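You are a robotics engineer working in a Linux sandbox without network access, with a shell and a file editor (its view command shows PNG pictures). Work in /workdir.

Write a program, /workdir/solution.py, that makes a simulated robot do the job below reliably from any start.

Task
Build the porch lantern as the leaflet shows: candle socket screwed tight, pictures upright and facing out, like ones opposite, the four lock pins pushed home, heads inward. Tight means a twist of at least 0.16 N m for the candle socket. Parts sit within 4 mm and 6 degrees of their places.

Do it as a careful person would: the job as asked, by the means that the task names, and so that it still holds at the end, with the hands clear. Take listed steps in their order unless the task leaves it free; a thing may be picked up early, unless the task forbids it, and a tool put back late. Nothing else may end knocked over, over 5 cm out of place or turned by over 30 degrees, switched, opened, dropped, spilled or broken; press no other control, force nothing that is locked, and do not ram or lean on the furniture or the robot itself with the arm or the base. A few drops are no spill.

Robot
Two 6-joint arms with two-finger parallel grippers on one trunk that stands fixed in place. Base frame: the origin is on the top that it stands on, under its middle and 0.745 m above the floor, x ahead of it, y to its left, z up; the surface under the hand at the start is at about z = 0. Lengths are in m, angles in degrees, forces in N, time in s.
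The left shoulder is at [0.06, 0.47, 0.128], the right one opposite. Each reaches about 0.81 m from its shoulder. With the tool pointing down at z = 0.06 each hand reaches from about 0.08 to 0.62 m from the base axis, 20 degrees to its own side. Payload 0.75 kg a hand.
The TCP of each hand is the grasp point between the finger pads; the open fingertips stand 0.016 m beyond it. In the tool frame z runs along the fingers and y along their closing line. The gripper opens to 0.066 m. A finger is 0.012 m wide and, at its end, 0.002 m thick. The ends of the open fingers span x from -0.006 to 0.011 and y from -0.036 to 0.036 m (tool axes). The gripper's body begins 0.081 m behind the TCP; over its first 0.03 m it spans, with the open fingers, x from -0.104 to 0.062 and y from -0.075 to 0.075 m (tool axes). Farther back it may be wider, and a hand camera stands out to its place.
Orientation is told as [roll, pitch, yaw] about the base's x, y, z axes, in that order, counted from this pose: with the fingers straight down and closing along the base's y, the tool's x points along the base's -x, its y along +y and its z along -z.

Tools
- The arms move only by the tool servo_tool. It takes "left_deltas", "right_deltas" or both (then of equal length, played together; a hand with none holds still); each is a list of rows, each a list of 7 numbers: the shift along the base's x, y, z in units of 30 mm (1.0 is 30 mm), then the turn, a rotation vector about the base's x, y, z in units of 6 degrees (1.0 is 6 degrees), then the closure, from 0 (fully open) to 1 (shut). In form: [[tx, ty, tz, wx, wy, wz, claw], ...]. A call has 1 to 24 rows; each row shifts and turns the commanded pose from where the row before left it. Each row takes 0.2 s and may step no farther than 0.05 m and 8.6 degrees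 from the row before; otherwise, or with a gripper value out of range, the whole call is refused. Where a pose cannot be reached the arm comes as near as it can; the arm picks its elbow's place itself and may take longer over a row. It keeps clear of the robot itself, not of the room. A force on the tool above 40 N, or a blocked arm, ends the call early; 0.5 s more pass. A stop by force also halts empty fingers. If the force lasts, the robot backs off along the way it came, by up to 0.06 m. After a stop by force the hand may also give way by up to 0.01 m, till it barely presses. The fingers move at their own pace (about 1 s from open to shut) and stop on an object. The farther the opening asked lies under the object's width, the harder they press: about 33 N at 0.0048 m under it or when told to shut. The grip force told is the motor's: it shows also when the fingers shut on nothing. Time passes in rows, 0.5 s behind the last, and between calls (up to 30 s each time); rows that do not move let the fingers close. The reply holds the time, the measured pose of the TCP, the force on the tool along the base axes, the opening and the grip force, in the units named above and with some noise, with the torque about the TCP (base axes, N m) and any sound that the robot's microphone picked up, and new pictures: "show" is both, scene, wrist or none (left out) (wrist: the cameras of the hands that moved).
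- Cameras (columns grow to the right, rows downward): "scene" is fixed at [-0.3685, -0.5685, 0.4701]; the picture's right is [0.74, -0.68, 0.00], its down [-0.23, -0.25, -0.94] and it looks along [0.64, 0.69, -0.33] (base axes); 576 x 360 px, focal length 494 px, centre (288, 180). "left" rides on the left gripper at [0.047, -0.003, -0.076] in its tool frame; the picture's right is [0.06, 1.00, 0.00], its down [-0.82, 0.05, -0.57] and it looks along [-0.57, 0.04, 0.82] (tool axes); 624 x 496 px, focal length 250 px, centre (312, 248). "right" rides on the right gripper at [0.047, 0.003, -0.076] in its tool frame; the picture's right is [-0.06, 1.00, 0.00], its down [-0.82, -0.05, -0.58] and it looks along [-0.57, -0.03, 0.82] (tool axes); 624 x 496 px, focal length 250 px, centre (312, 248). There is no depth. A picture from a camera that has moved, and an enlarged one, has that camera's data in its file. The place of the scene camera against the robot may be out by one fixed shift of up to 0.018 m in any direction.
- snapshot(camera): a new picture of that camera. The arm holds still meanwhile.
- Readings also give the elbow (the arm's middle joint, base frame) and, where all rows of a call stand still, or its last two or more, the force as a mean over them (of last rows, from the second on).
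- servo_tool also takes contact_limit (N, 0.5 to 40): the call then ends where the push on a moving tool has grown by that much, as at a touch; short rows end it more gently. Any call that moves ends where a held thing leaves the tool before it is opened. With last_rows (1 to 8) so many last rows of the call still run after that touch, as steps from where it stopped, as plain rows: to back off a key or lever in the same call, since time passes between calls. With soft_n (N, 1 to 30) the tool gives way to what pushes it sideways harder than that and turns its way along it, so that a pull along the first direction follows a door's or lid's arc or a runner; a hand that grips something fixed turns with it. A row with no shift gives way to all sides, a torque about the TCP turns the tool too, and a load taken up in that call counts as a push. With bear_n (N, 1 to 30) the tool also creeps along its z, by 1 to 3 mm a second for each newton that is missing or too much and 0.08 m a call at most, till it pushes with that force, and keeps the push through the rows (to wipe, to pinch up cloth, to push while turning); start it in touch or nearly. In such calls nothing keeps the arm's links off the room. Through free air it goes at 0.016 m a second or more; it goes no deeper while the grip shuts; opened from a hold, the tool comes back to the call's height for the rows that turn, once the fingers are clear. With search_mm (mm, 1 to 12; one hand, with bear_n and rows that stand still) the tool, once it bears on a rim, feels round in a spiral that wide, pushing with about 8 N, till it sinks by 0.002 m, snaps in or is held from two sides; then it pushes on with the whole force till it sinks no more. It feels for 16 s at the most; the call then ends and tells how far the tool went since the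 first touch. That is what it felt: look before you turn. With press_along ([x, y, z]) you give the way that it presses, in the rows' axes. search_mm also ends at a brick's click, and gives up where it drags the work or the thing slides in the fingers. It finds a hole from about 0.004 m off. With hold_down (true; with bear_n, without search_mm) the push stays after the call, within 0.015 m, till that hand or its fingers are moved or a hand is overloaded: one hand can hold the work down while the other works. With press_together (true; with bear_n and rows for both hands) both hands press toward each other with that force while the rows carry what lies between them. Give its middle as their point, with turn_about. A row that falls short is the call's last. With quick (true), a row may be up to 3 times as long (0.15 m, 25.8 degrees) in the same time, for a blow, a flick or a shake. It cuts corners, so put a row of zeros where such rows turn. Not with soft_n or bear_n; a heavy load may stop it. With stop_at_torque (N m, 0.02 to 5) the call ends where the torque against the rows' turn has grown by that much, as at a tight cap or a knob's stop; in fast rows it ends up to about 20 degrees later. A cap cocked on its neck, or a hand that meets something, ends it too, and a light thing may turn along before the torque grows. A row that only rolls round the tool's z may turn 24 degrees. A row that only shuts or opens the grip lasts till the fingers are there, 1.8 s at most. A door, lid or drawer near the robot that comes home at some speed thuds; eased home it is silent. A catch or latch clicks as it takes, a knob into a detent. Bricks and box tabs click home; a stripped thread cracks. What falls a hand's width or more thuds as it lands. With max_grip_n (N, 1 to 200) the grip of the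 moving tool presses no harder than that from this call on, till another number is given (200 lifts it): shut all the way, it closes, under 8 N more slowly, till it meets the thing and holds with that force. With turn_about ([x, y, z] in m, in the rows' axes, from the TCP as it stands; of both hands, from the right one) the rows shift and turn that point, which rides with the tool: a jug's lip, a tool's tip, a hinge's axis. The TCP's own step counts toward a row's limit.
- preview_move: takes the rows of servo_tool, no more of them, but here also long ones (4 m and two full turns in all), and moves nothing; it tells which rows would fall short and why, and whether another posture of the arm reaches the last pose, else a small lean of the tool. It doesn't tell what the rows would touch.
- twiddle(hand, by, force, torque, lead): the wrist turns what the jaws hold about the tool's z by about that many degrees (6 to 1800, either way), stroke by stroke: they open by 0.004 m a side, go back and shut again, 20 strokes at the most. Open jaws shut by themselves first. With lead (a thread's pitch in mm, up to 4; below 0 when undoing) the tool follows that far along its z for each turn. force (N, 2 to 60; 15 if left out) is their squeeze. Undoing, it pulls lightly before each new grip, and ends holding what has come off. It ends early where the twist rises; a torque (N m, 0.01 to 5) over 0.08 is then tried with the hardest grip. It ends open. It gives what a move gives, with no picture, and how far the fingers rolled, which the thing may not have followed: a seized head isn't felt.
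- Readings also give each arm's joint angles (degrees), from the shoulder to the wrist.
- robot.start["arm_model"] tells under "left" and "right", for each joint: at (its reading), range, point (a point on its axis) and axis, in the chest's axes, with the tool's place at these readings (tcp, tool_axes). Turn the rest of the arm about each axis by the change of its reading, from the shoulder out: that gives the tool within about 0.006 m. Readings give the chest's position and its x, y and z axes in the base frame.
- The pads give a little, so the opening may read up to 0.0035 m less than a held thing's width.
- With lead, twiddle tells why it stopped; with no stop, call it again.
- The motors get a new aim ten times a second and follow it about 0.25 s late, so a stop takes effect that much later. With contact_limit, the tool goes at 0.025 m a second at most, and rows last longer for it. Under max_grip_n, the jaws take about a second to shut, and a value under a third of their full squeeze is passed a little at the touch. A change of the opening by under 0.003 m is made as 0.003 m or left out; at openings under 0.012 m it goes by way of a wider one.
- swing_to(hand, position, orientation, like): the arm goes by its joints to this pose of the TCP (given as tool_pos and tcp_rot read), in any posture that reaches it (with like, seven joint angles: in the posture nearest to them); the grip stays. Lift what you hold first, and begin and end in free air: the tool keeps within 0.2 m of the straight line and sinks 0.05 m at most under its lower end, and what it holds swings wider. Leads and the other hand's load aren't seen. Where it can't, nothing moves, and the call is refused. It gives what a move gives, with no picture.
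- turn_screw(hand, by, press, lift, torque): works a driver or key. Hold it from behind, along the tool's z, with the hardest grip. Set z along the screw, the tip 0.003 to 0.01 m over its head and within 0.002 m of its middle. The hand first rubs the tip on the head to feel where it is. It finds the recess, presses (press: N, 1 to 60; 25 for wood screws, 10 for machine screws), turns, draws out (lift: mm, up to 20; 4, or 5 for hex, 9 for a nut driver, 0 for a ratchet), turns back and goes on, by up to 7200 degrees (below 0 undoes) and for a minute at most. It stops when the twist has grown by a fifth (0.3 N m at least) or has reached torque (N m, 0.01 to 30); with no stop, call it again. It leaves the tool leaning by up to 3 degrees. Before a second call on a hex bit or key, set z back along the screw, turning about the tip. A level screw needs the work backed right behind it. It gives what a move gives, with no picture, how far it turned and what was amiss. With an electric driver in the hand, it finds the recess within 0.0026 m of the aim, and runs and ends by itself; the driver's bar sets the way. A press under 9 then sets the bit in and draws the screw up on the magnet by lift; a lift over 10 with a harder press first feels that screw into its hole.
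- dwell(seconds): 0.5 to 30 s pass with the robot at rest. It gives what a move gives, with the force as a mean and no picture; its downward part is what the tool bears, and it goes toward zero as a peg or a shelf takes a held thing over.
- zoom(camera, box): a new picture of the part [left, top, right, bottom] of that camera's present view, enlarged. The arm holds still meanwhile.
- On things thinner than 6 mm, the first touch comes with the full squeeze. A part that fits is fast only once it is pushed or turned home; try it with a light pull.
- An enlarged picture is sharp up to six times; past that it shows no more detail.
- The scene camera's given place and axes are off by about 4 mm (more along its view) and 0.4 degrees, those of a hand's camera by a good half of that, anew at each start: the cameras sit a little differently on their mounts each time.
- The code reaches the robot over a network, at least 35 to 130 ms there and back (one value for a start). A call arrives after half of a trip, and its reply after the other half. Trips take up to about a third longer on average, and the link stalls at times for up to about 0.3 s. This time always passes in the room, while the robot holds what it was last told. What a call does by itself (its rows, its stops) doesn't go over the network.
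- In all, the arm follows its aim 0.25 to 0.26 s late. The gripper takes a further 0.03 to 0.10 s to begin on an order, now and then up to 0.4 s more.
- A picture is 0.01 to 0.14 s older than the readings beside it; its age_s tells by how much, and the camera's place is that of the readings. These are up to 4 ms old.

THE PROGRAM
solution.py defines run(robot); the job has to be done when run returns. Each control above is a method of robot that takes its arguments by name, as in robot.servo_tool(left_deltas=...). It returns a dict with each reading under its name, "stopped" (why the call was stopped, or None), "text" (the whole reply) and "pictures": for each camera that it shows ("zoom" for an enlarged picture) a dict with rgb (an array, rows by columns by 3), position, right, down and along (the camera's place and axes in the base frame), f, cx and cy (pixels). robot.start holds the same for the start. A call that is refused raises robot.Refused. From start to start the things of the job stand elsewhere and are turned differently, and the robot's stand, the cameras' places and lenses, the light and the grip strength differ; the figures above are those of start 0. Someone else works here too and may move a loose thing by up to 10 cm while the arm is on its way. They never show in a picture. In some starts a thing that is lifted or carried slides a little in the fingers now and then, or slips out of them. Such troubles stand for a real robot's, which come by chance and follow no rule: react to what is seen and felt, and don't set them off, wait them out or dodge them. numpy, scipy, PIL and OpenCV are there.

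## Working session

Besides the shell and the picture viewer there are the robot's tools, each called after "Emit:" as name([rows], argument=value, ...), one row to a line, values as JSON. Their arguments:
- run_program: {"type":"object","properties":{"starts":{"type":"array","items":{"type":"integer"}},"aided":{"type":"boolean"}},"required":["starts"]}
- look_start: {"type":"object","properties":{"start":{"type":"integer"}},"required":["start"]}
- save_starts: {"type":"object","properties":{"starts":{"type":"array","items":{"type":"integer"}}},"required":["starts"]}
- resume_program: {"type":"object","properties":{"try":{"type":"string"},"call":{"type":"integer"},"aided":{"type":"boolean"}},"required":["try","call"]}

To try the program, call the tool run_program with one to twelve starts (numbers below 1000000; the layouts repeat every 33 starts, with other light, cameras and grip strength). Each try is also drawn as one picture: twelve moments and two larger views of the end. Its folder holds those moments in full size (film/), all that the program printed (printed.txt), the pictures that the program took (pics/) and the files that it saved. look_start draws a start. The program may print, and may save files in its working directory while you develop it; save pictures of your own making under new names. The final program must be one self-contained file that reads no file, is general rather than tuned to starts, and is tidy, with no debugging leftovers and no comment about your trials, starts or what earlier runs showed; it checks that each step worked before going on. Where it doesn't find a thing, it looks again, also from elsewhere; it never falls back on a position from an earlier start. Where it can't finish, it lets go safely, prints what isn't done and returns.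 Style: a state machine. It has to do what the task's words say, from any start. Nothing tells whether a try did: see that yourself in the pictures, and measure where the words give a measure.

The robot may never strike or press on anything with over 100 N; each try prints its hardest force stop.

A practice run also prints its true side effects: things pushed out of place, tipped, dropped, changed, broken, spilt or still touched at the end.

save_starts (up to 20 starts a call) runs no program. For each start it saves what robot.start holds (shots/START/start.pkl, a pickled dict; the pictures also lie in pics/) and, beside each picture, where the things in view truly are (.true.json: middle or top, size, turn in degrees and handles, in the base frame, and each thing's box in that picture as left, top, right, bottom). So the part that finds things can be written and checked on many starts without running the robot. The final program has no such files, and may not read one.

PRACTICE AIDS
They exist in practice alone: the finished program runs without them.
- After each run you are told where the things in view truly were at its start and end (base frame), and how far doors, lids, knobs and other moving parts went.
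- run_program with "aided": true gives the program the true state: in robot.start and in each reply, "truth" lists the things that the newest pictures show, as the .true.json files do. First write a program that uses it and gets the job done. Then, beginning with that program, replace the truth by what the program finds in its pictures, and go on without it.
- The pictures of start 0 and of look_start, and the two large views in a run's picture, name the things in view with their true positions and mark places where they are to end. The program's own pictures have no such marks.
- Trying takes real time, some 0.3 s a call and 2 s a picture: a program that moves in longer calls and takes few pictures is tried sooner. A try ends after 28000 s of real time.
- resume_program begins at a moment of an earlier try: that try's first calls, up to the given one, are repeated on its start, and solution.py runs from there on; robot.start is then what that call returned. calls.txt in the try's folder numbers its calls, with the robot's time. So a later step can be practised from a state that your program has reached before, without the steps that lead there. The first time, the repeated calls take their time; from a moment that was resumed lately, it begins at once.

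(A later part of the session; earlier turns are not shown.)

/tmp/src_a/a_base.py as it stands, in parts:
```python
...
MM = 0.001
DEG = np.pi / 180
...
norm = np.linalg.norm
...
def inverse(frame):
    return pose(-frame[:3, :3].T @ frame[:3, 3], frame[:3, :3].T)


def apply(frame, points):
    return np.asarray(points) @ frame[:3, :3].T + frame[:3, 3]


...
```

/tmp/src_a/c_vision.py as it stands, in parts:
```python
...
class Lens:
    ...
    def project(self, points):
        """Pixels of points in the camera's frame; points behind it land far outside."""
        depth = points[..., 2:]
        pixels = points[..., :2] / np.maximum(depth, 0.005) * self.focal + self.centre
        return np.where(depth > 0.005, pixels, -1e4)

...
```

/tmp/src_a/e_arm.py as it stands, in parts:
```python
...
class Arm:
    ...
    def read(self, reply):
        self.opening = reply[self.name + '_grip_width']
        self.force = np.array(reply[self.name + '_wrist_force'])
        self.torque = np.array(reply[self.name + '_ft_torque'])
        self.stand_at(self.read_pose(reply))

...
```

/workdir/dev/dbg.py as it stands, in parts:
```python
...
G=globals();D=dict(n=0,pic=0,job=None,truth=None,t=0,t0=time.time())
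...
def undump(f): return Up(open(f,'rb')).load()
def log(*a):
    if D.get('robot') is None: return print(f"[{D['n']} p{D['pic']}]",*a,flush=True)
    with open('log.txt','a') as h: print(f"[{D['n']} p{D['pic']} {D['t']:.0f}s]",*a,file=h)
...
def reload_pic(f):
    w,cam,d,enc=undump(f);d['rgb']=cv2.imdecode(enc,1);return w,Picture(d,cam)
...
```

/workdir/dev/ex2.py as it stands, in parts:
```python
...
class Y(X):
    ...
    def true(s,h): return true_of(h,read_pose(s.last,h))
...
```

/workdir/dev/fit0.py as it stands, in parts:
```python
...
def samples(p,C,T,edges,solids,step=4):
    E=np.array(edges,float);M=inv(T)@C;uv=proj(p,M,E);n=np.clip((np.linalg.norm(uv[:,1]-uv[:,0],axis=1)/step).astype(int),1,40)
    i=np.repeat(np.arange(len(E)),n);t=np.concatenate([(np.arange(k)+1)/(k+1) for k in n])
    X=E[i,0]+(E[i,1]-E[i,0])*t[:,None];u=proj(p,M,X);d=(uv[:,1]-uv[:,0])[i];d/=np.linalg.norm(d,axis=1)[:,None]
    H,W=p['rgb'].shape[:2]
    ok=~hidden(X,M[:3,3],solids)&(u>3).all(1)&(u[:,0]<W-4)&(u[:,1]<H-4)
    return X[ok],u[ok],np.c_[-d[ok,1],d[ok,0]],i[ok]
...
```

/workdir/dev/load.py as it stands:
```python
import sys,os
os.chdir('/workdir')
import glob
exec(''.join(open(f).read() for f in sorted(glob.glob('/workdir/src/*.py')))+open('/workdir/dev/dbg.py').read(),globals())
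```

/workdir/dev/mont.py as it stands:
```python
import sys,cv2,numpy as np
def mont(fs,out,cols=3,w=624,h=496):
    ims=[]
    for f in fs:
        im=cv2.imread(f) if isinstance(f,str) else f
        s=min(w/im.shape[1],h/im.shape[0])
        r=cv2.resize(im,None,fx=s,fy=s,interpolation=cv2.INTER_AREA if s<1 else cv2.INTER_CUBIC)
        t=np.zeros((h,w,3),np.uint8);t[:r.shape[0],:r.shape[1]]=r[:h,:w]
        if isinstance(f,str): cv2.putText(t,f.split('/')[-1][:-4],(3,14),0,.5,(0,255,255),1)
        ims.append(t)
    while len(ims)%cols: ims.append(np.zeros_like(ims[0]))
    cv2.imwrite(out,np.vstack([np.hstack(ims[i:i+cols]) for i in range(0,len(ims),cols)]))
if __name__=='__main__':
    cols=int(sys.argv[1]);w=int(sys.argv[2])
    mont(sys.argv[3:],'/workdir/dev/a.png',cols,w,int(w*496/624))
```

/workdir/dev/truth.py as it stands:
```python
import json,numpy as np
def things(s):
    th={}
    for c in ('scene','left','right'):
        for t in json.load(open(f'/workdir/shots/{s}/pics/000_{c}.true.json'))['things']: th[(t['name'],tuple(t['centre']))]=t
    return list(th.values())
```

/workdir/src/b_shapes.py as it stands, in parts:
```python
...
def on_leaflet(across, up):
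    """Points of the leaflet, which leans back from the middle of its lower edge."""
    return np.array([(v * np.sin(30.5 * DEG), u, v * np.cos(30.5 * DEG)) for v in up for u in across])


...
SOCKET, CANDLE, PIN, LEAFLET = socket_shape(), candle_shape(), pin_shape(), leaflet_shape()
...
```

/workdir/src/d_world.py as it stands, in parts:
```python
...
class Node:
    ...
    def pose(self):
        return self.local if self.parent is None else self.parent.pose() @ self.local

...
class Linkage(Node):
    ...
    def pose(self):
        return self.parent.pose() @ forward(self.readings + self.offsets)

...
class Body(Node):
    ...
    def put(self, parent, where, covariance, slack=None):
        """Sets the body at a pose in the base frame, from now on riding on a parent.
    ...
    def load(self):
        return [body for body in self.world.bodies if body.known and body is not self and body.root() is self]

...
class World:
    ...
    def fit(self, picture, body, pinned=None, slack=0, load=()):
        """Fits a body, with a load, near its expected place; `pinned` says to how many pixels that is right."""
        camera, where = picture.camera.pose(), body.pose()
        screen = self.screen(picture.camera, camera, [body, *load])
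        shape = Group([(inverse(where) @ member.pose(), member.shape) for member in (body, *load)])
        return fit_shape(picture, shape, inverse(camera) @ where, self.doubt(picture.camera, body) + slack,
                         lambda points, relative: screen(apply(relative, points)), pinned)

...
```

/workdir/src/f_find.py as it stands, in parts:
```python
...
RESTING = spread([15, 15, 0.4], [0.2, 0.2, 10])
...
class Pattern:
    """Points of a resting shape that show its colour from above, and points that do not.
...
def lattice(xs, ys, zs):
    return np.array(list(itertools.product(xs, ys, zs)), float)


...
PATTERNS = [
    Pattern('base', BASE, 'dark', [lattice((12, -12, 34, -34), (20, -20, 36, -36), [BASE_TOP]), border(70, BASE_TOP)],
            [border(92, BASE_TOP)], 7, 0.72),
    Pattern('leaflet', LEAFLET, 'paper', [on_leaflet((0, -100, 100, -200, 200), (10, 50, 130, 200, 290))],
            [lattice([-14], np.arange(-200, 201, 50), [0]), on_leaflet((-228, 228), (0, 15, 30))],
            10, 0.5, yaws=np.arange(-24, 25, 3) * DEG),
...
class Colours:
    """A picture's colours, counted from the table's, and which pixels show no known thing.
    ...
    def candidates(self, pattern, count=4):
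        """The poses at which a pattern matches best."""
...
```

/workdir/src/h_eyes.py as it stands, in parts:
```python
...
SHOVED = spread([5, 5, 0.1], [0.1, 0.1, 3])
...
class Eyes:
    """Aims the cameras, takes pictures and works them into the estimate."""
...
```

View /workdir/dev/a.png

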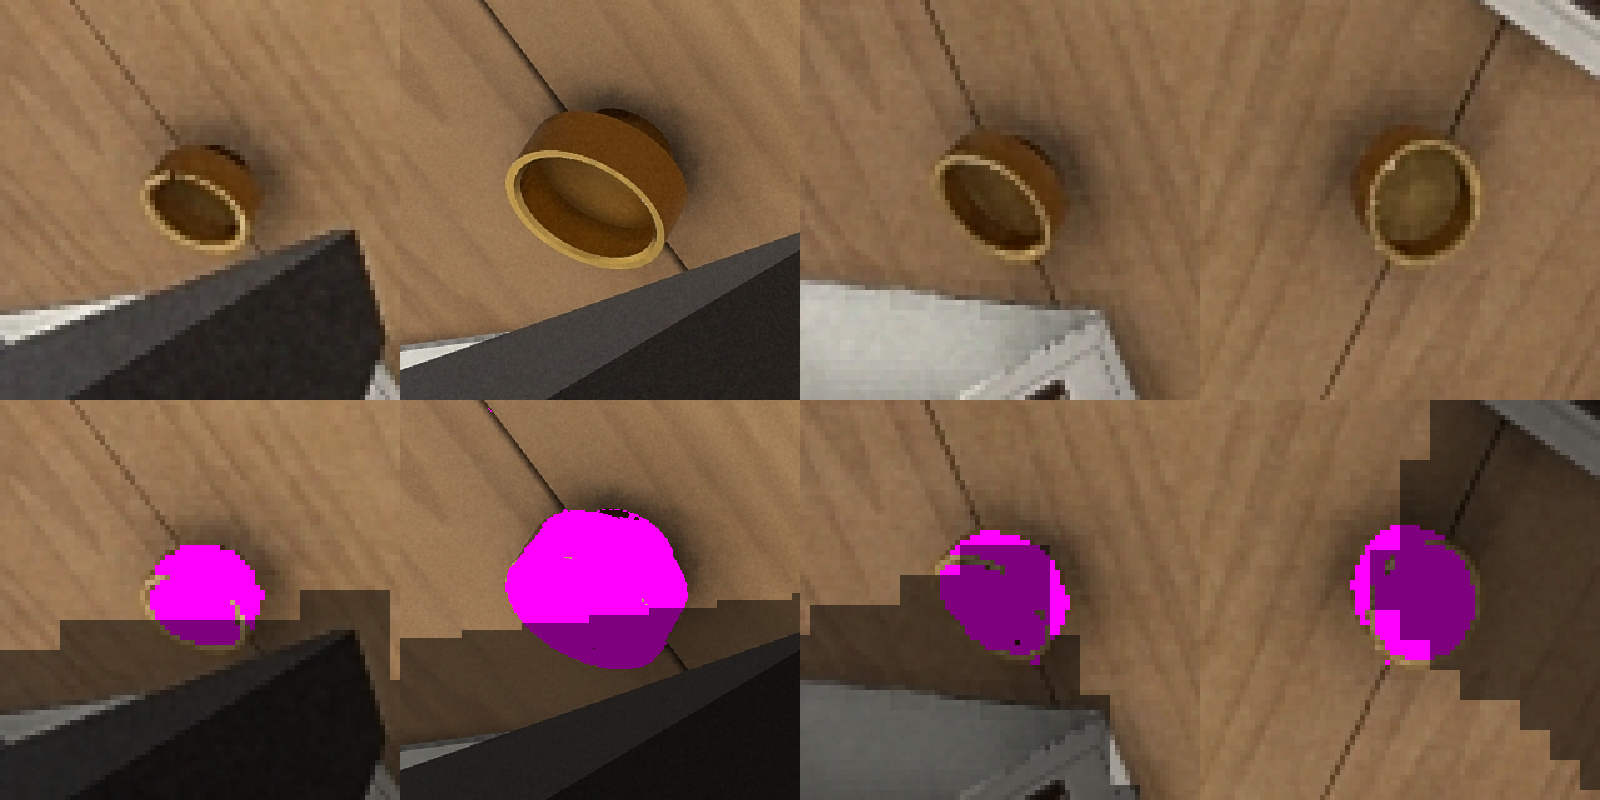

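```bash
cd /workdir; cat src/b_shapes.py; python - <<'E'
import glob,re,json
exec(open('dev/truth.py').read())
for d in sorted(glob.glob('runs/03[568]*')):
    s=int(d.split('start')[1])%33
    t=open(d+'/log.txt').read()
    m=re.findall(r'leaflet (\[[^\]]*\] -?\d+|\?\?\?)',t)
    f=re.findall(r'fit leaflet (\d+ [\d.]+ s[\d.]+(?: BAD)?)',t)
    try: tr=[(x['name'],x['centre'],x.get('turn_deg',x.get('yaw'))) for x in things(s) if 'leaf' in x['name'] or 'instr' in x['name']]
    except Exception as e: tr=str(e)
    print(d[5:],m[:1],tr[:1],f[-4:],len(f))
E
```

```text
# ---------------------------------------------------------------- shapes (lengths in mm)

def rectangle(half_x, half_y, z, x=0.0, y=0.0):
    return np.array([(x + a * half_x, y + b * half_y, z)
                     for a, b in ((-1, -1), (1, -1), (1, 1), (-1, 1))], float)


def circle(radius, z, corners=32):
    angles = np.arange(corners) * 2 * np.pi / corners
    return np.c_[radius * np.cos(angles), radius * np.sin(angles), np.full(corners, z)]


def box(half_x, half_y, low, high, x=0.0, y=0.0):
    return np.r_[rectangle(half_x, half_y, low, x, y), rectangle(half_x, half_y, high, x, y)]


def drum(radius, low, high):
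    return np.r_[circle(radius, low, 12), circle(radius, high, 12)]


def outline(corners):
    return list(zip(corners, np.roll(corners, -1, axis=0)))


def uprights(corners):
    return list(zip(*np.split(corners, 2)))


def wires(corners):
    low, high = np.split(corners, 2)
    return outline(low) + outline(high) + uprights(corners)


def along(edges, spacing):
    """Points spread over line segments, with the index of the segment of each."""
    counts = np.maximum(np.round(spacing), 1).astype(int)
    index = np.repeat(np.arange(len(edges)), counts)
    share = (np.arange(len(index)) - (np.cumsum(counts) - counts)[index] + 0.5) / counts[index]
    return edges[index, 0] + (edges[index, 1] - edges[index, 0]) * share[:, None], index


class Shape:
    """Convex solids for collisions and sight lines, and the edges that show in a picture.

    A solid is given by its corners, a tube by its radius and the heights of its ends.
    """

    def __init__(self, solids, edges=(), tubes=(), symmetry=1, grain=6):
        self.solids, self.symmetry = solids, symmetry
        self.edges = np.array(edges, float).reshape(-1, 2, 3) * MM
        self.tubes = np.array(tubes, float).reshape(-1, 3) * MM
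        self.corners = np.vstack(solids) * MM
        self.centre = (self.corners.min(0) + self.corners.max(0)) / 2
        self.half = self.corners.max(0) - self.centre
        self.radius = norm(self.corners - self.centre, axis=1).max()
        hulls = [ConvexHull(np.array(solid) * MM) for solid in solids]
        planes = [np.unique(hull.equations.round(7), axis=0) for hull in hulls]
        most = max(len(faces) for faces in planes)
        self.planes = np.array([np.resize(faces, (most, 4)) for faces in planes])
        sides = np.vstack([hull.points[hull.simplices[:, pair]]
                           for hull in hulls for pair in ([0, 1], [1, 2], [0, 2])])
        points, _ = along(sides, norm(sides[:, 1] - sides[:, 0], axis=1) / (grain * MM / 2))
        faces = [np.array([(a, b, 1 - a - b) for a in shares for b in shares if a + b < 1]) @ triangle
                 for hull in hulls for triangle in hull.points[hull.simplices]
                 for shares in [np.arange(0.1, 1, min(0.02 / np.ptp(triangle, axis=0).max(), 1))]]
        points = np.vstack([self.corners, points, *faces])
        _, first = np.unique(np.round(points / (grain * MM)), axis=0, return_index=True)
        self.skin = points[np.union1d(first, np.arange(len(self.corners)))]

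    def distance(self, points):
        """Lower bound of each point's distance from the shape; negative inside."""
        return (self.planes[..., :3] @ points.T + self.planes[..., 3:]).max(1).min(0)

    def blocks(self, points, eye, margin):
        """Which of the points the shape, grown by a margin, hides from an eye."""
        start = self.planes[..., :3] @ points.T + self.planes[..., 3:] - margin
        slope = self.planes[..., :3] @ (eye - points).T
        crossing = -start / np.where(np.abs(slope) < 1e-12, 1e-12, slope)
        enter = np.where(slope < 0, crossing, 0).max(1).clip(0)
        leave = np.where(slope >= 0, crossing, 1).min(1).clip(None, 1)
        return (leave > enter).any(0)

    def contours(self, eye):
        """The edges, with the outlines of the tubes as an eye sees them."""
        lines = [self.edges]
        for radius, low, high in self.tubes:
            half = np.arccos(min(radius / max(np.hypot(eye[0], eye[1]), 1e-6), 1))
            for angle in np.arctan2(eye[1], eye[0]) + np.array([-half, half]):
                x, y = radius * np.cos(angle), radius * np.sin(angle)
                lines.append([[(x, y, low), (x, y, high)]])
        return np.concatenate(lines)


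class Group:
    """Shapes that move as one and are fitted to a picture together; each has its pose in the group."""

    def __init__(self, members):
        self.members = [(where, inverse(where), shape) for where, shape in members]

    def blocks(self, points, eye, margin):
        return np.any([shape.blocks(apply(back, points), apply(back, eye), margin)
                       for _, back, shape in self.members], axis=0)

    def contours(self, eye):
        return np.concatenate([apply(where, shape.contours(apply(back, eye))) for where, back, shape in self.members])


PITCH = 60
BASE_TOP = 34
STUD_TOP = 42
POST_FOOT = 22
POST_BODY = 140
POST_TOP = 171
FRAME_THICKNESS = 12
PANEL_HALF_WIDTH = 53
PANEL_HEIGHT = 139
SOCKET_HEIGHT = 30
SOCKET_FLOOR = 15
POST_PLACES = rectangle(32.5, 32.5, 31)
RACK_SLOTS = (-66, -22, 22, 66)
RACK_FLOOR = 8
CORNERS = ((-PITCH, -PITCH), (PITCH, -PITCH), (PITCH, PITCH), (-PITCH, PITCH))


def base_shape(half=80, low=10.5, mortise=6.9, stud=4):
    plate = box(half, half, low, BASE_TOP)
    edges = wires(plate) + outline(circle(stud - 1, STUD_TOP, 12))
    for x, y in CORNERS:
        edges += outline(rectangle(mortise, mortise, BASE_TOP, x, y))
    return Shape([plate, box(half - 6, half - 6, 0, low), drum(stud, BASE_TOP, STUD_TOP)], edges,
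                 [(stud, BASE_TOP, STUD_TOP - 1)], 4)


def post_shape(half=10.85, body=POST_BODY, top=POST_TOP, foot=POST_FOOT, tenon=6, groove=3.3,
               bevel=1.5, hole=3, hole_low=12, hole_high=19):
    """Origin at the lower shoulder; grooves on the +x and +y faces, pin hole along x."""
    shaft = box(half, half, 0, body)
    head, heel = box(tenon, tenon, body, top - 2), box(tenon, tenon, 2 - foot, 0)
    edges = wires(shaft) + uprights(head) + uprights(heel)
    edges += outline(rectangle(tenon - bevel, tenon - bevel, top))
    edges += outline(rectangle(tenon - bevel, tenon - bevel, -foot))
    for side in (-1, 1):
        edges += [((half, side * groove, 0), (half, side * groove, body)),
                  ((side * groove, half, 0), (side * groove, half, body))]
        window = rectangle((hole_high - hole_low) / 2, hole, side * tenon,
                           body + (hole_low + hole_high) / 2)
        edges += outline(window[:, ::-1])
    tips = [np.r_[block, rectangle(tenon - bevel, tenon - bevel, z)]
            for block, z in ((head, top), (heel, -foot))]
    return Shape([shaft] + tips, edges, grain=5)


def panel_shape(with_front, half=PANEL_HALF_WIDTH, thick=2.5, height=PANEL_HEIGHT, stile=8.9, rail=9.7):
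    """Origin in the middle of the lower edge; the picture and the lattice over it face -y."""
    slab, left, right = box(half, thick, 0, height), stile - half, half - stile
    front = [((x, -thick, rail), (x, -thick, height - rail)) for x in (left, -34, -32, 32, 34, right)]
    front += [((left, -thick, z), (right, -thick, z)) for z in (rail, 23, 25, 33, 35, 104, 106, 114, 116, height - rail)]
    return Shape([slab], wires(slab) + front * with_front)


def frame_shape(half=76, thick=FRAME_THICKNESS, hole=6.6, window=46, bar=12, bow=22, top=44):
    """Origin in the middle of the underside; the handle runs along x."""
    edges = wires(box(half, half, 0, thick))
    for x, y in CORNERS:
        edges += outline(rectangle(hole, hole, thick, x, y))
    for side in (-1, 1):
        edges += outline(rectangle(window, (window - bar) / 2, thick, y=side * (window + bar) / 2))
    handle = [box(bow + 3, 3, top - 6, top)] + [box(3, 3, thick, top, x) for x in (-bow, bow)]
    rim, middle = (half - window) / 2, (half + window) / 2
    bars = [box(half, bar, 0, thick)] + [box(half, rim, 0, thick, y=y) for y in (-middle, middle)]
    bars += [box(rim, half, 0, thick, x) for x in (-middle, middle)]
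    return Shape(bars + handle, edges, symmetry=2)


def socket_shape(radius=21, lip=19, bore=17.75, sunk=28.8, neck=12.2, low=13):
    edges = outline(circle(radius, SOCKET_HEIGHT)) + outline(circle(lip, SOCKET_HEIGHT))
    edges += outline(circle(bore, sunk)) + outline(circle(radius, low)) + outline(circle(neck, 0, 24))
    return Shape([drum(radius, low, sunk), drum(neck, 0, low)], edges,
                 [(radius, low, SOCKET_HEIGHT), (neck, 0, low)], 0)


def candle_shape(radius=17, low=1.5, high=51.5, rim=15.9, top=53):
    edges = outline(circle(radius, low)) + outline(circle(rim, top))
    body = np.r_[drum(radius, low, high), circle(rim, top, 12), circle(rim, 0, 12)]
    return Shape([body, drum(3.5, top, 73)], edges, [(radius, low, high), (3.5, 56, 64)], 0)


def pin_shape(back=13.8, half=5.9, height=15.9, shank=2.7, high=6, taper=22, tip=1.6, tip_low=1,
              tip_high=4.2):
    """Origin on the ground under the front of the head; the tip points along +x."""
    head = box(back / 2, half, 0, height, -back / 2)
    stem = box(taper / 2, shank, 0, high, taper / 2)
    point = np.array([(26, -tip, tip_low), (26, tip, tip_low), (26, -tip, tip_high), (26, tip, tip_high)])
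    edges = wires(head) + [stem[pair] for pair in ([0, 1], [3, 2], [4, 5], [7, 6])]
    edges += list(zip(stem[[1, 2, 5, 6]], point)) + outline(point[[0, 1, 3, 2]])
    return Shape([head, np.r_[stem, point]], edges, grain=4)


def holder_shape(half_x, half_y, height, symmetry, holes):
    block = box(half_x, half_y, 0, height)
    return Shape([block], wires(block) + [edge for hole in holes for edge in outline(hole)],
                 symmetry=symmetry, grain=8)


def on_leaflet(across, up):
    """Points of the leaflet, which leans back from the middle of its lower edge."""
    return np.array([(v * np.sin(30.5 * DEG), u, v * np.cos(30.5 * DEG)) for v in up for u in across])


def leaflet_shape(half=212, height=306):
    sheet = on_leaflet((-half, half), (0, height))
    return Shape([np.r_[sheet, sheet + (4, 0, 0)]], outline(sheet[[0, 1, 3, 2]]), grain=20)


BASE, POST, FRAME = base_shape(), post_shape(), frame_shape()
PANEL, UNREAD_PANEL = panel_shape(True), panel_shape(False)
SOCKET, CANDLE, PIN, LEAFLET = socket_shape(), candle_shape(), pin_shape(), leaflet_shape()
POST_HOLDER = holder_shape(56, 56, 31, 4, [rectangle(6.6, 6.6, 31, x, y) for x, y, _ in POST_PLACES])
LANTERN = Shape([box(80, 80, 0, BASE_TOP + POST_TOP)], grain=10)
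PANEL_HOLDER = holder_shape(62, 82, 26, 2, [rectangle(54, 3.1, 26, y=y) for y in RACK_SLOTS])

FINGER = Shape([np.r_[rectangle(6, 1, 16, 2.5, 1), rectangle(29, 12, -45, 2.5, 15),
                      rectangle(29, 12.5, -58, 2.5, 16), rectangle(22, 12, -78, 2.5, 16)]], grain=5)
PALM = Shape([box(30, 76, -108, -77), box(30, 24, -140, -84, -87), box(22, 14, -96, -70, 44),
              box(50, 30, -135, -85, -15), drum(55, -178, -130), drum(42, -235, -178)], grain=12)
FOREARM_LINK = Shape([box(28, 32, -30, 300)], grain=20)
UPPER_LINK = Shape([np.r_[box(30, 40, -30, 300), box(30, 40, 270, 330, 60)]], grain=25)
PEDESTAL = Shape([drum(75, -128, -45), drum(68, -45, 30)], grain=15)
TRUNK = Shape([drum(48, 0, 50), drum(41, 0, 600) @ rot_y(25 * DEG) + (0, 0, 50)], grain=20)


def finger_poses(opening):
    """The two fingers in the tool's frame; one is the mirror image of the other."""
    return [pose((0, side * opening / 2, 0), np.diag([1.0, side, 1.0])) for side in (1, -1)]


035_start12 ['[694 105 132] 1'] [] ['81 0.23 s1.8 BAD', '88 0.24 s1.3 BAD', '88 0.14 s0.8 BAD', '87 0.77 s1.5'] 7
035_start13 ['[620  -9 132] -3'] [] ['82 0.54 s6.0', '48 0.22 s2.6 BAD', '80 0.91 s3.0'] 3
035_start14 ['[641 107 132] -0'] [] ['60 0.33 s3.5 BAD', '61 0.53 s2.1', '87 0.81 s2.2'] 3
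035_start16 ['[626 112 132] -0'] [] ['104 0.53 s3.8', '44 0.44 s4.6 BAD', '43 0.48 s2.1 BAD', '64 0.84 s3.1'] 7
035_start18 ['[686 166 132] 1'] [] ['61 0.87 s2.3'] 1
035_start2 ['[684 105 132] -1'] [] ['70 0.49 s2.6', '62 0.54 s1.5', '71 0.90 s1.2'] 3
035_start21 ['[630  44 132] -1'] [] ['81 0.44 s4.2 BAD', '66 0.74 s2.5'] 2
035_start25 ['[634 145 132] -1'] [] ['84 0.44 s3.3 BAD', '77 0.50 s3.7', '58 0.96 s1.7'] 3
035_start29 ['[676  41 132] -0'] [] ['84 0.39 s2.0 BAD', '52 0.23 s1.2 BAD', '50 0.35 s2.5 BAD', '78 0.89 s2.0'] 7
035_start3 ['[672   8 132] -0'] [] ['67 0.74 s2.6'] 1
035_start5 ['[588  42 131] 3'] [] ['71 0.54 s3.1', '51 0.34 s1.3 BAD', '48 0.55 s1.9', '106 0.90 s2.5'] 18
035_start7 ['???'] [] ['92 0.25 s1.2 BAD', '85 0.25 s1.1 BAD', '31 0.27 s3.2 BAD', '40 0.25 s2.8 BAD'] 14
036_start110 ['[648 143 132] -4'] [] ['51 0.42 s3.9 BAD', '93 0.49 s3.7', '84 0.52 s3.6', '104 0.81 s3.1'] 5
036_start147 ['[622 109 132] -4'] [] ['78 0.47 s2.8 BAD', '74 0.63 s4.1'] 2
036_start182 ['[627  15 132] -1'] [] ['50 0.44 s3.2 BAD', '77 0.38 s1.8 BAD', '80 0.32 s3.7 BAD', '59 0.87 s2.5'] 6
036_start218 ['[575 112 132] -4'] [] ['77 0.29 s2.4 BAD', '36 0.28 s2.1 BAD', '59 0.20 s1.0 BAD', '85 0.84 s1.6'] 7
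036_start253 ['[604 -11 132] -1'] [] ['43 0.46 s4.1 BAD', '98 0.77 s3.3'] 2
036_start287 ['[663  74 131] 1'] [] ['40 0.10 s1.6 BAD', '40 0.34 s3.2 BAD', '79 0.31 s4.5 BAD', '89 0.80 s2.4'] 4
036_start321 ['[621  42 132] 1'] [] ['93 0.84 s3.1'] 1
036_start41 ['[632  98 132] 6'] [] ['58 0.50 s2.2', '37 0.37 s3.4 BAD', '45 0.27 s1.3 BAD', '85 0.90 s2.3'] 5
036_start45 ['[691 125 131] 0'] [] ['71 0.18 s1.9 BAD', '76 0.13 s0.8 BAD', '67 0.36 s5.3 BAD', '53 0.82 s5.0'] 6
036_start64 ['[626 148 132] -3'] [] ['58 0.34 s2.6 BAD', '47 0.37 s4.3 BAD', '59 0.36 s3.0 BAD', '76 0.62 s3.4'] 5
036_start76 ['[610  87 131] 1'] [] ['81 0.83 s2.9'] 1
036_start98 ['[678 148 132] -1'] [] ['83 0.35 s2.6 BAD', '92 0.41 s2.8 BAD', '63 0.35 s3.9 BAD', '89 0.89 s4.7'] 6
038_start0 ['[640 -21 132] -0'] [] ['87 0.31 s3.2 BAD', '79 0.32 s2.5 BAD', '83 0.22 s1.8 BAD', '70 0.64 s3.0'] 9
038_start1 ['[666  87 131] -3'] [] ['61 0.29 s2.6 BAD', '67 0.29 s3.4 BAD', '48 0.81 s5.7'] 3
038_start13 ['[620 -21 132] -4'] [] ['93 0.37 s4.7 BAD', '74 0.27 s1.7 BAD', '51 0.13 s1.1 BAD', '55 0.85 s2.0'] 4
038_start15 ['[614  67 132] 1'] [] ['95 0.86 s1.3'] 1
038_start19 ['[677 221 133] 0'] [] ['75 0.16 s2.4 BAD', '73 0.48 s4.3', '94 0.25 s3.4 BAD', '92 0.86 s2.3'] 6
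038_start20 ['[576 106 131] -4'] [] ['65 0.24 s1.9 BAD', '46 0.48 s1.9 BAD', '112 0.89 s4.3'] 3
038_start25 ['[635 242 131] -0'] [] ['63 0.26 s2.4 BAD', '54 0.42 s3.6 BAD', '57 0.18 s0.6 BAD', '82 0.70 s2.8'] 19
038_start30 ['[586   9 132] 4'] [] ['58 0.46 s4.1 BAD', '61 0.30 s1.9 BAD', '58 0.29 s2.4 BAD', '73 0.86 s2.1'] 7
038_start4 ['[671 128 132] -4'] [] ['41 0.51 s3.3', '31 0.52 s4.1', '69 0.15 s0.6 BAD', '74 0.89 s3.0'] 4
038_start5 ['[675 187 132] 1'] [] ['40 0.35 s2.0 BAD', '81 0.36 s2.5 BAD', '75 0.61 s1.8'] 3
038_start6 ['[ 630 -453  132] 2'] [] ['62 0.51 s3.6', '50 0.56 s4.0', '76 0.22 s1.3 BAD', '25 0.68 s3.4'] 4
038_start9 ['[674 124 132] -2'] [] ['67 0.60 s4.4'] 1
```

```bash
cd /workdir; ls shots | tr '\n' ' '; python dev/mont.py 3 620 shots/0/pics/000_scene.png shots/6/pics/000_scene.png shots/25/pics/000_scene.png runs/038_start0/o031.jpg $(ls runs/038_start0/film/*scene* runs/038_start0/film/*.png runs/038_start0/film/*.jpg 2>/dev/null| sed -n '3p;6p'); python - <<'E'
import json
print([t['name'] for t in json.load(open('/workdir/shots/0/pics/000_scene.true.json'))['things']])
E
```

```text
0 1 10 11 12 13 14 15 16 17 18 19 2 20 21 22 23 24 25 26 27 28 29 3 30 31 32 4 5 6 7 8 9 ['lantern base', 'battery candle', 'grooved post', 'grooved post', 'lock pin', 'grooved post', 'lock pin', 'grooved post', 'lock pin', 'maple panel', 'pine panel', 'maple panel', 'pine panel', 'lantern frame', 'candle socket', 'panel holder']
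```

View /workdir/dev/a.png

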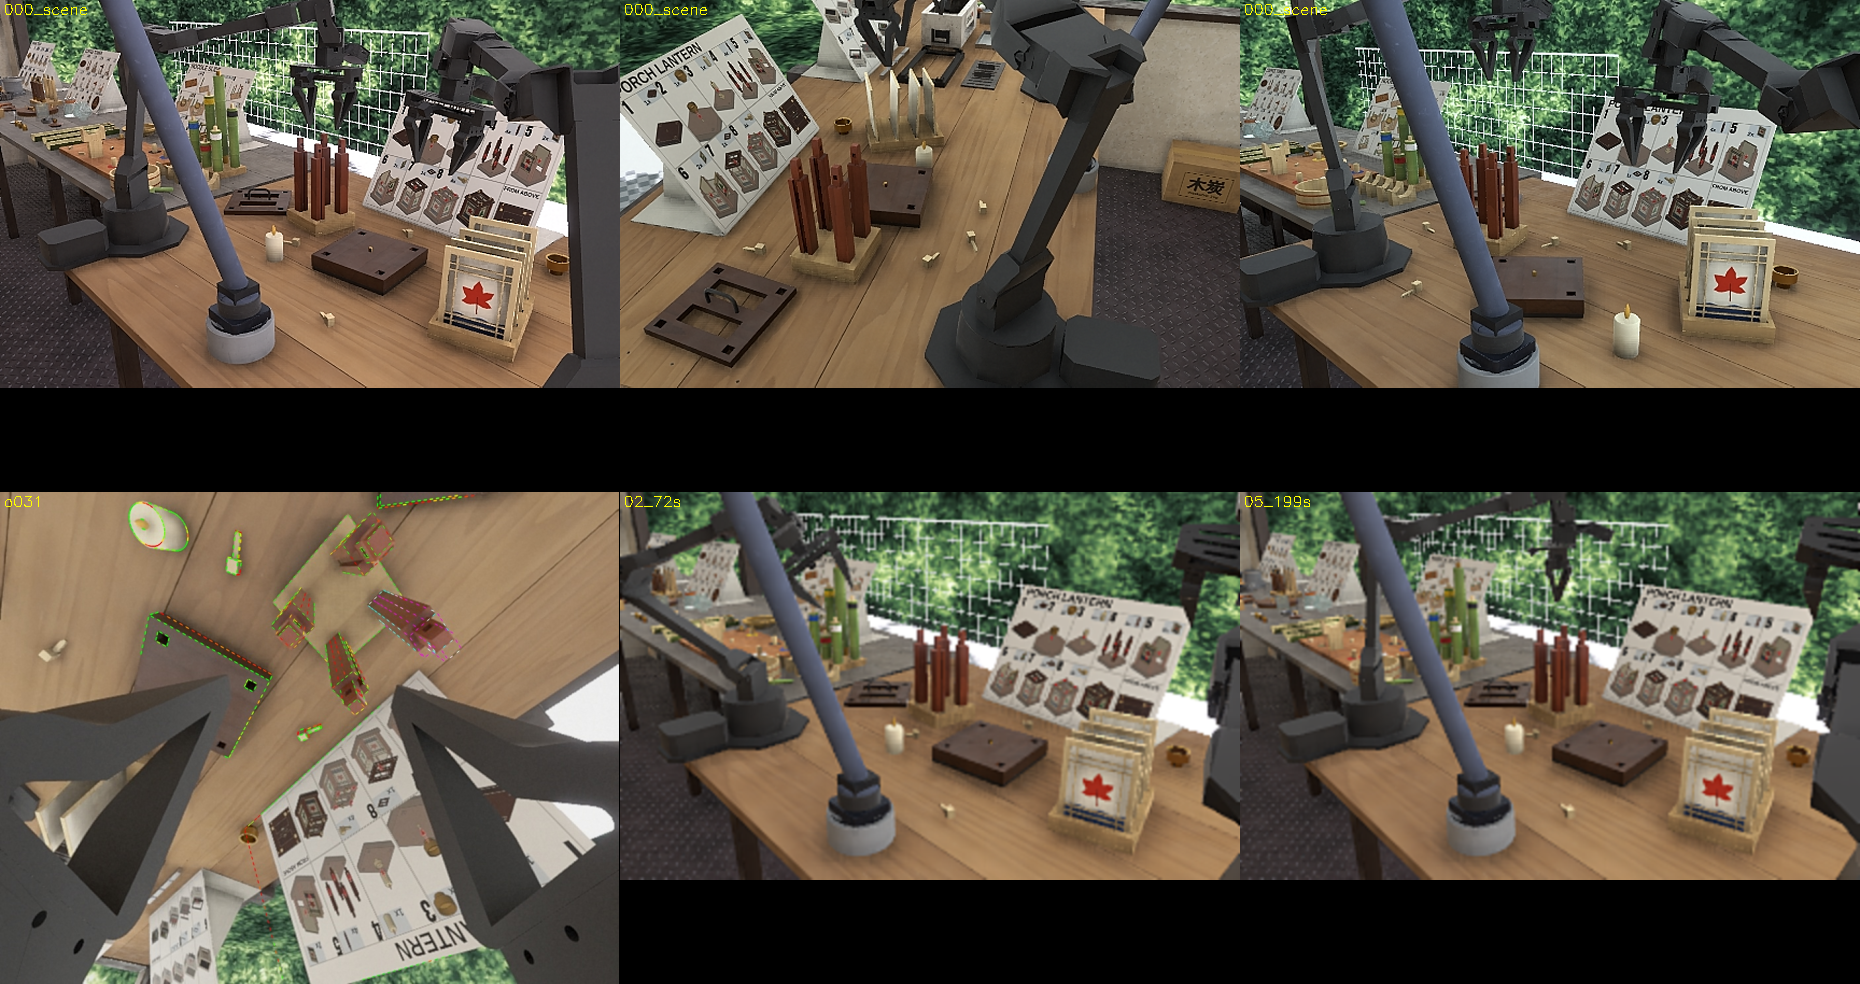

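```bash
cd /workdir; cat src/c_vision.py; cat > dev/t.py <<'E'
exec(open('/workdir/dev/load.py').read())
import re
ims=[]
for d in ('038_start1','038_start13','038_start15','038_start19','038_start20','038_start30'):
    t=open(f'runs/{d}/log.txt').read()
    n=int(re.findall(r'\[\d+ p(\d+) \d+s\] \w+ fit leaflet',t)[-1])
    full=[int(x) for x in re.findall(r' o(\d+) \w+ z1.0',t) if int(x)<=n][-1]
    w,p=reload_pic(f'runs/{d}/w{full:03d}.pkl')
    job,_,_=undump(f'runs/{d}/end.pkl')
    u,v=np.arange(260,-261,-1.),np.arange(340,-41,-1.)
    P=apply(job.leaflet.pose(),on_leaflet(u,v)*MM)
    px=p.project(apply(inverse(p.camera.pose()),P)).reshape(len(v),len(u),2).astype(np.float32)
    ims.append(cv2.remap(p.rgb[:,:,::-1],px[...,0],px[...,1],cv2.INTER_LINEAR))
cv2.imwrite('dev/a.png',np.vstack([np.hstack(ims[:3]),np.hstack(ims[3:])]))
E
OMP_NUM_THREADS=1 python dev/t.py
```

```text
# ---------------------------------------------------------------- pictures

BINS = 8
OPPONENT = np.array([[1 / 3, 1 / 3, 1 / 3], [1.2, -1.2, 0], [0.5, 0.5, -1]], np.float32)


class Lens:
    """The pinhole model of a picture."""

    def __init__(self, data):
        self.focal = data['f']
        self.centre = np.array([data['cx'], data['cy']]) - 0.5
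        self.size = np.array(np.shape(data['rgb'])[1::-1])

    def project(self, points):
        """Pixels of points in the camera's frame; points behind it land far outside."""
        depth = points[..., 2:]
        pixels = points[..., :2] / np.maximum(depth, 0.005) * self.focal + self.centre
        return np.where(depth > 0.005, pixels, -1e4)

    def contains(self, pixels, border=3):
        return ((pixels > border) & (pixels < self.size - 1 - border)).all(-1)


class Picture(Lens):
    """One camera picture with the edge measurements that are made in it."""

    def __init__(self, data, camera=None):
        super().__init__(data)
        self.camera, self.rgb, self.maps = camera, np.asarray(data['rgb'])[..., :3], {}
        self.channels = cv2.GaussianBlur(self.rgb.astype(np.float32), (0, 0), 0.7) @ OPPONENT.T

    def edge_map(self, level):
        """Edge strength by direction, pooled over blocks of `level` pixels."""
        if 0 not in self.maps:
            dx, dy = (cv2.Sobel(self.channels, -1, *order) / 4 for order in ((1, 0), (0, 1)))
            xx, yy, xy = (dx * dx).sum(2), (dy * dy).sum(2), (dx * dy).sum(2)
            light = cv2.blur(self.channels[..., 0], (5, 5)) + 25
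            strength = np.clip((np.sqrt(xx + yy) / light - 0.03) / 0.15, 0, 1)
            angle = np.arctan2(2 * xy, xx - yy) / 2
            self.maps[0] = [strength * np.cos(angle - np.float32(k * np.pi / BINS)) ** 12
                            for k in range(BINS)]
        if level not in self.maps:
            layers = []
            for layer in self.maps[0]:
                layer = cv2.dilate(layer, np.ones((level | 1, level | 1)))
                layer = cv2.resize(layer, None, fx=1 / level, fy=1 / level,
                                   interpolation=cv2.INTER_AREA)
                layer = cv2.GaussianBlur(layer, (0, 0), 1.2) - 0.7 * cv2.blur(layer, (11, 11))
                layers.append(np.pad(layer, 1))
            self.maps[level] = np.array(layers)
        return self.maps[level]

    def edge_score(self, pixels, normals, level):
        """How well an edge of the given direction shows at each pixel."""
        layers = self.edge_map(level)
        bins = np.round(np.arctan2(normals[..., 1], normals[..., 0]) / np.pi * BINS).astype(int)
        cells = np.clip((pixels + 0.5) / level + 1, 0, np.array(layers.shape[:0:-1]) - 1).astype(int)
        return layers[bins % BINS, cells[..., 1], cells[..., 0]]

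    def edges_near(self, pixels, normals, reach):
        """Offsets and strengths of the edges met along each normal."""
        steps = np.arange(-np.ceil(reach) - 2, np.ceil(reach) + 2.1, 0.5)
        tangents = normals[:, ::-1] * [1, -1]
        rows = []
        for side in (-2, -1, 0, 1, 2):
            grid = (pixels + side * tangents)[:, None] + normals[:, None] * steps[:, None]
            rows.append(cv2.remap(self.channels, grid.astype(np.float32), None, cv2.INTER_CUBIC,
                                  borderMode=cv2.BORDER_REPLICATE))
        profile = np.mean(rows, 0)
        slope = norm(profile[:, 4:] - profile[:, :-4], axis=2)
        slant = norm((rows[3] + rows[4] - rows[0] - rows[1])[:, 3:-3] / 3, axis=2)
        light = (profile[:, 5:-1, 0] + profile[:, 1:-5, 0]) / 2 + 25
        before, middle, after = slope[:, :-2], slope[:, 1:-1], slope[:, 2:]
        peak = (middle > before) & (middle >= after)
        offsets = steps[3:-3] + 0.25 * (before - after) / np.minimum(before - 2 * middle + after, -1e-6)
        strength = np.clip(((middle - slant) / light - 0.02) / 0.06, 0, 1)
        return np.where(peak, offsets, 0), strength * peak


class EdgeSamples:
    """Points on the visible edges of a shape, and how they move in the picture with its pose."""

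    def __init__(self, picture, shape, relative, hidden):
        eye = inverse(relative)[:3, 3]
        lines = shape.contours(eye)
        length = norm(lines[:, 1] - lines[:, 0], axis=1)
        depth = np.maximum(apply(relative, lines)[..., 2].mean(1), 0.04)
        ends = picture.project(apply(relative, lines))
        span = np.minimum(norm(ends[:, 1] - ends[:, 0], axis=1), length / depth * picture.focal)
        points, index = along(lines, span / 6)
        keep = picture.contains(picture.project(apply(relative, points)))
        keep[keep] = ~(shape.blocks(points[keep], eye, -0.2 * MM) | hidden(points[keep]))
        self.points, index = points[keep], index[keep]
        self.repeats = np.maximum(np.round(span / 6) * np.clip(10 * MM / length, 1 / 3, None), 1)[index]
        seen = apply(relative, self.points)
        self.pixels = picture.project(seen)
        self.scale = picture.focal / seen[:, 2]
        rays = np.zeros((len(seen), 2, 3))
        rays[:, 0, 0] = rays[:, 1, 1] = 1
        rays[:, :, 2] = -seen[:, :2] / seen[:, 2:]
        shifts = rays @ relative[:3, :3] * self.scale[:, None, None]
        self.motion = np.concatenate([shifts, np.cross(self.points[:, None], shifts)], axis=2)
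        tangents = (shifts @ (lines[index, 1] - lines[index, 0])[..., None])[..., 0]
        self.normals = tangents[:, ::-1] * [1, -1] / (norm(tangents, axis=1, keepdims=True) + 1e-12)
        self.across = (self.normals[:, None] @ self.motion)[:, 0]

    def __len__(self):
        return len(self.points)

    def doubt(self, covariance):
        """Typical standard deviation of the edges' places, in pixels."""
        return np.sqrt(np.percentile(((self.across @ covariance) * self.across).sum(1), 80))


class Fit:
    """A shape's pose in a camera's frame, found from the edges near a first guess."""

    def __init__(self, picture, shape, expected, covariance, hidden, guess):
        self.relative, self.support, self.count, self.merit = guess, 0.0, 0, -np.inf
        stiffness = np.linalg.inv(covariance + spread(0.05, 0.02))
        for widths in ((3, 2.2, 1.6, 1.2, 1), (1.4, 1, 1)):
            samples = EdgeSamples(picture, shape, self.relative, lambda p: hidden(p, self.relative))
            if len(samples) < 10:
                return
            tolerance = np.hypot(0.6, 0.2 * MM * samples.scale)
            variance = 0.4 ** 2 + (0.2 * MM * samples.scale) ** 2 * samples.repeats
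            offsets, strength = picture.edges_near(samples.pixels, samples.normals,
                                                   min(2.5 * widths[0] * tolerance.max(), 14))
            pull, step = stiffness @ difference(self.relative, expected), np.zeros(6)
            for width in widths:
                miss = (offsets - (samples.across @ step)[:, None]) / (width * tolerance[:, None])
                match = strength * np.exp(-miss ** 2 / 2)
                total = match.sum(1) + 1e-9
                weighted = samples.across.T * (total / (total + 0.3) / variance)
                self.information = weighted @ samples.across
                self.gradient = weighted @ ((match * offsets).sum(1) / total)
                step = np.linalg.solve(self.information + stiffness, self.gradient + pull)
            self.gradient = self.gradient - self.information @ step
            self.relative = self.relative @ small_pose(step)
        self.samples, self.matches = samples, match.max(1)
        self.support, self.count = self.matches.mean(), len(samples)
        offset = difference(expected, self.relative)
        self.surprise = np.sqrt(offset @ stiffness @ offset)
        self.merit = self.support - 0.008 * self.surprise ** 2
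        self.good = self.support > 0.45 + 2 / self.count and self.surprise < 6

    def apart(self, other):
        """How far the edges of another fit lie from those of this one, as the picture shows them."""
        moved = self.samples.across @ difference(self.relative, other.relative) / self.samples.scale
        return np.sqrt(np.mean(moved ** 2))


def first_guesses(picture, samples, covariance, count=3):
    """Pose offsets within a covariance at which the edges match best, coarse to fine."""
    doubt = samples.doubt(covariance)
    if doubt < 1.5:
        return []
    some = np.linspace(0, len(samples) - 1, min(len(samples), 140)).astype(int)
    pixels, normals = samples.pixels[some], samples.normals[some]
    motion, across = samples.motion[some], samples.across[some]
    root = np.linalg.cholesky(covariance + spread(0.01, 0.01))
    gains, axes = np.linalg.eigh((across @ root).T @ (across @ root) / len(some))
    draws = RANDOM.normal(size=(2500, 6)) * 1.3
    levels = [level for level in (8, 4, 2) if doubt > 2.5 * level or level == 2] + [2, 1]
    for level in levels:
        moved = pixels + (motion @ (root @ draws.T)).transpose(2, 0, 1)
        score = picture.edge_score(moved, normals, level).mean(1) - 0.002 * (draws ** 2).sum(1)
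        order = np.argsort(-score)[:400]
        places, leaders = draws[order] @ (across @ root).T, []
        free = np.ones(len(order), bool)
        while free.any() and len(leaders) < 12:
            first = free.argmax()
            leaders.append(draws[order[first]])
            free &= np.sqrt(((places - places[first]) ** 2).mean(1)) > 1.5 * level
        jitter = np.minimum(0.6, 0.8 * level / np.sqrt(np.maximum(gains, 1e-9)))
        draws = np.repeat(leaders, 100, axis=0)
        draws += RANDOM.normal(size=draws.shape) * jitter @ axes.T * RANDOM.random((len(draws), 1))
    return [root @ leader for leader in leaders[:count]]


def fit_shape(picture, shape, expected, covariance, hidden, pinned=None):
    """The best fit of a shape near its expected pose, or None where too little of it shows."""
    samples = EdgeSamples(picture, shape, expected, lambda points: hidden(points, expected))
    if len(samples) < 10:
        return None
    if pinned:
        hold = samples.across.T @ samples.across / len(samples) * 4 / pinned ** 2
        covariance = np.linalg.inv(np.linalg.inv(covariance + spread(0.05, 0.02)) + hold)
    guesses = [np.zeros(6)] + first_guesses(picture, samples, covariance)
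    fits = [Fit(picture, shape, expected, covariance, hidden, expected @ small_pose(guess))
            for guess in guesses]
    best = max(fits, key=lambda fit: fit.merit)
    return best if best.count else None
```

View /workdir/dev/a.png

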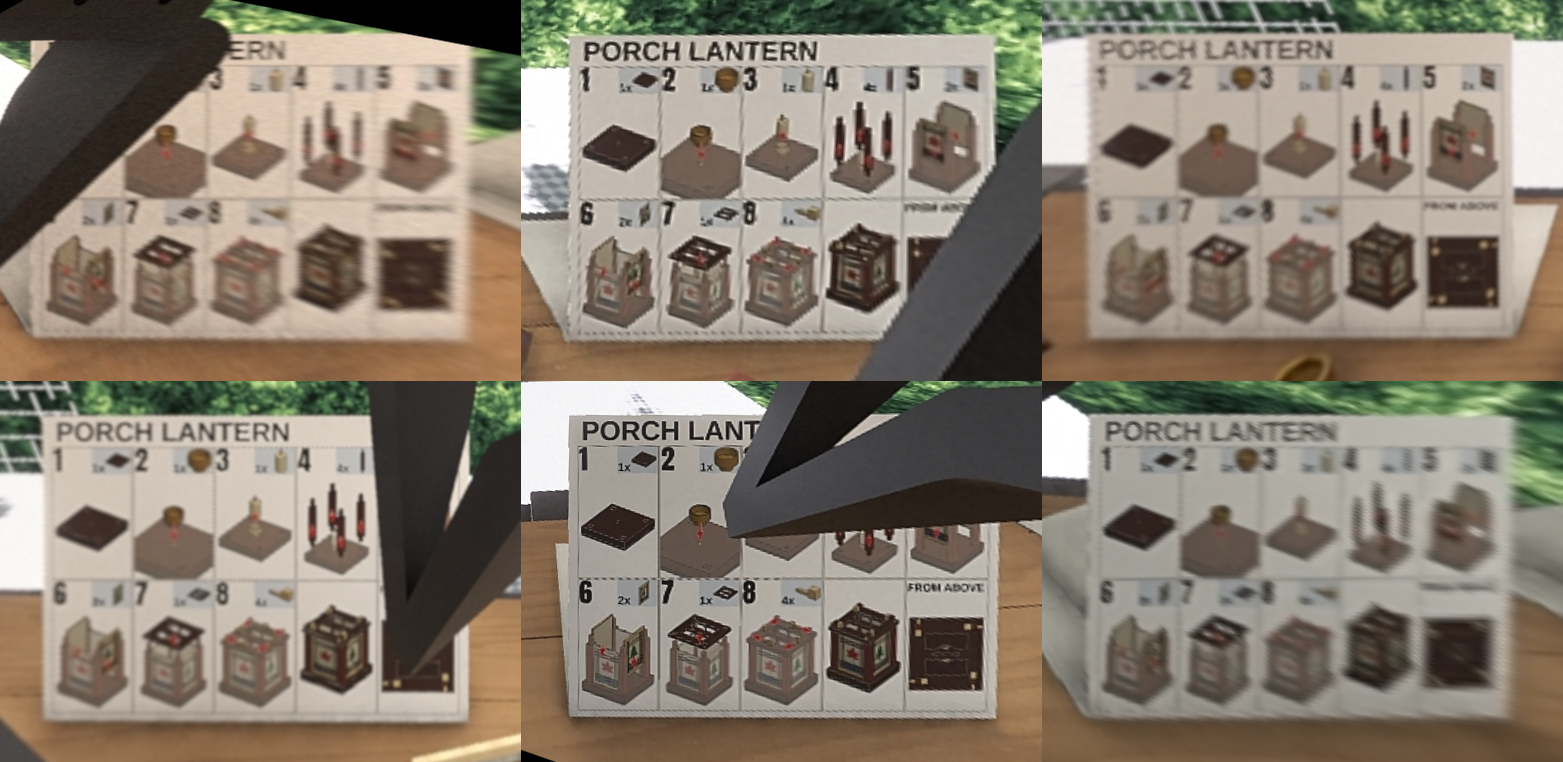

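```bash
cd /workdir; pkill -f dev/sim.py; cat > dev/leaf.py <<'E'
exec(open('/workdir/dev/load.py').read())
import re,glob,pickle
G['log']=lambda *a:None
cv2.imwrite=lambda *a:None
old=PATTERNS[1]
COLS=(0,-82,82,-164,164)
new=Pattern('leaflet', LEAFLET, 'paper', [on_leaflet((0,-50,50,-100,100,-150,150,-198,198), [14]), on_leaflet((-41,41,-123,123,-202,202),(115,232)), on_leaflet((-164,164),[152]), on_leaflet((-110,-150,-195),[288])],
            [lattice([-14], (-170,0,170), [0]), on_leaflet(COLS,(62,185)), on_leaflet((-228, 228), (0, 15))],
            10, 0.5, yaws=np.arange(-12, 13, 2) * DEG)
class E: pass
res={}
for d in sorted(glob.glob('runs/03[568]*')):
    t=open(d+'/log.txt').read()
    a=t.index('== survey'); b=t.index('== ',a+5)
    ids=[int(x) for x in re.findall(r' o(\d+) \w+ z1.0',t[a:b])][:7]
    out={'old':[],'new':[]}
    for n in ids:
        for name,pat in (('old',old),('new',new)):
            try: w,p=reload_pic(f'{d}/w{n:03d}.pkl')
            except Exception as e: print(d,n,e);break
            b_=[x for x in w.bodies if x.name=='leaflet'][0]; b_.known=False
            e=Eyes.__new__(Eyes); e.world=w
            gs=Colours(w,p).candidates(pat,2)
            s='-'
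            for g in gs:
                b_.put(None,g,RESTING,SHOVED)
                scale = p.focal / norm((p.camera.pose() - g @ pose(pat.marks[0]))[:3, 3])
                f=w.fit(p,b_,2+1.2*pat.step*scale)
                b_.known=False
                if f and f.good and f.support>0.58:
                    at=p.camera.pose()@f.relative
                    side=np.abs(f.samples.points[:,1])>0.2115
                    s='%d,%d:%.2f/%d:%.2f'%(at[0,3]*1e3,at[1,3]*1e3,f.support,side.sum(),f.matches[side].mean() if side.any() else 0);break
                s='x'
            out[name].append(s)
    print(d[5:],int(d.split('start')[1])%33);print('   old',*out['old']);print('   new',*out['new'],flush=True)
E
OMP_NUM_THREADS=1 timeout 560 python dev/leaf.py
```

```text
Traceback (most recent call last):
  File "/workdir/dev/leaf.py", line 26, in <module>
    b_.put(None,g,RESTING,SHOVED)
    ~~~~~~^^^^^^^^^^^^^^^^^^^^^^^
  File "<string>", line 705, in put
AttributeError: 'Body' object has no attribute 'failures'
```

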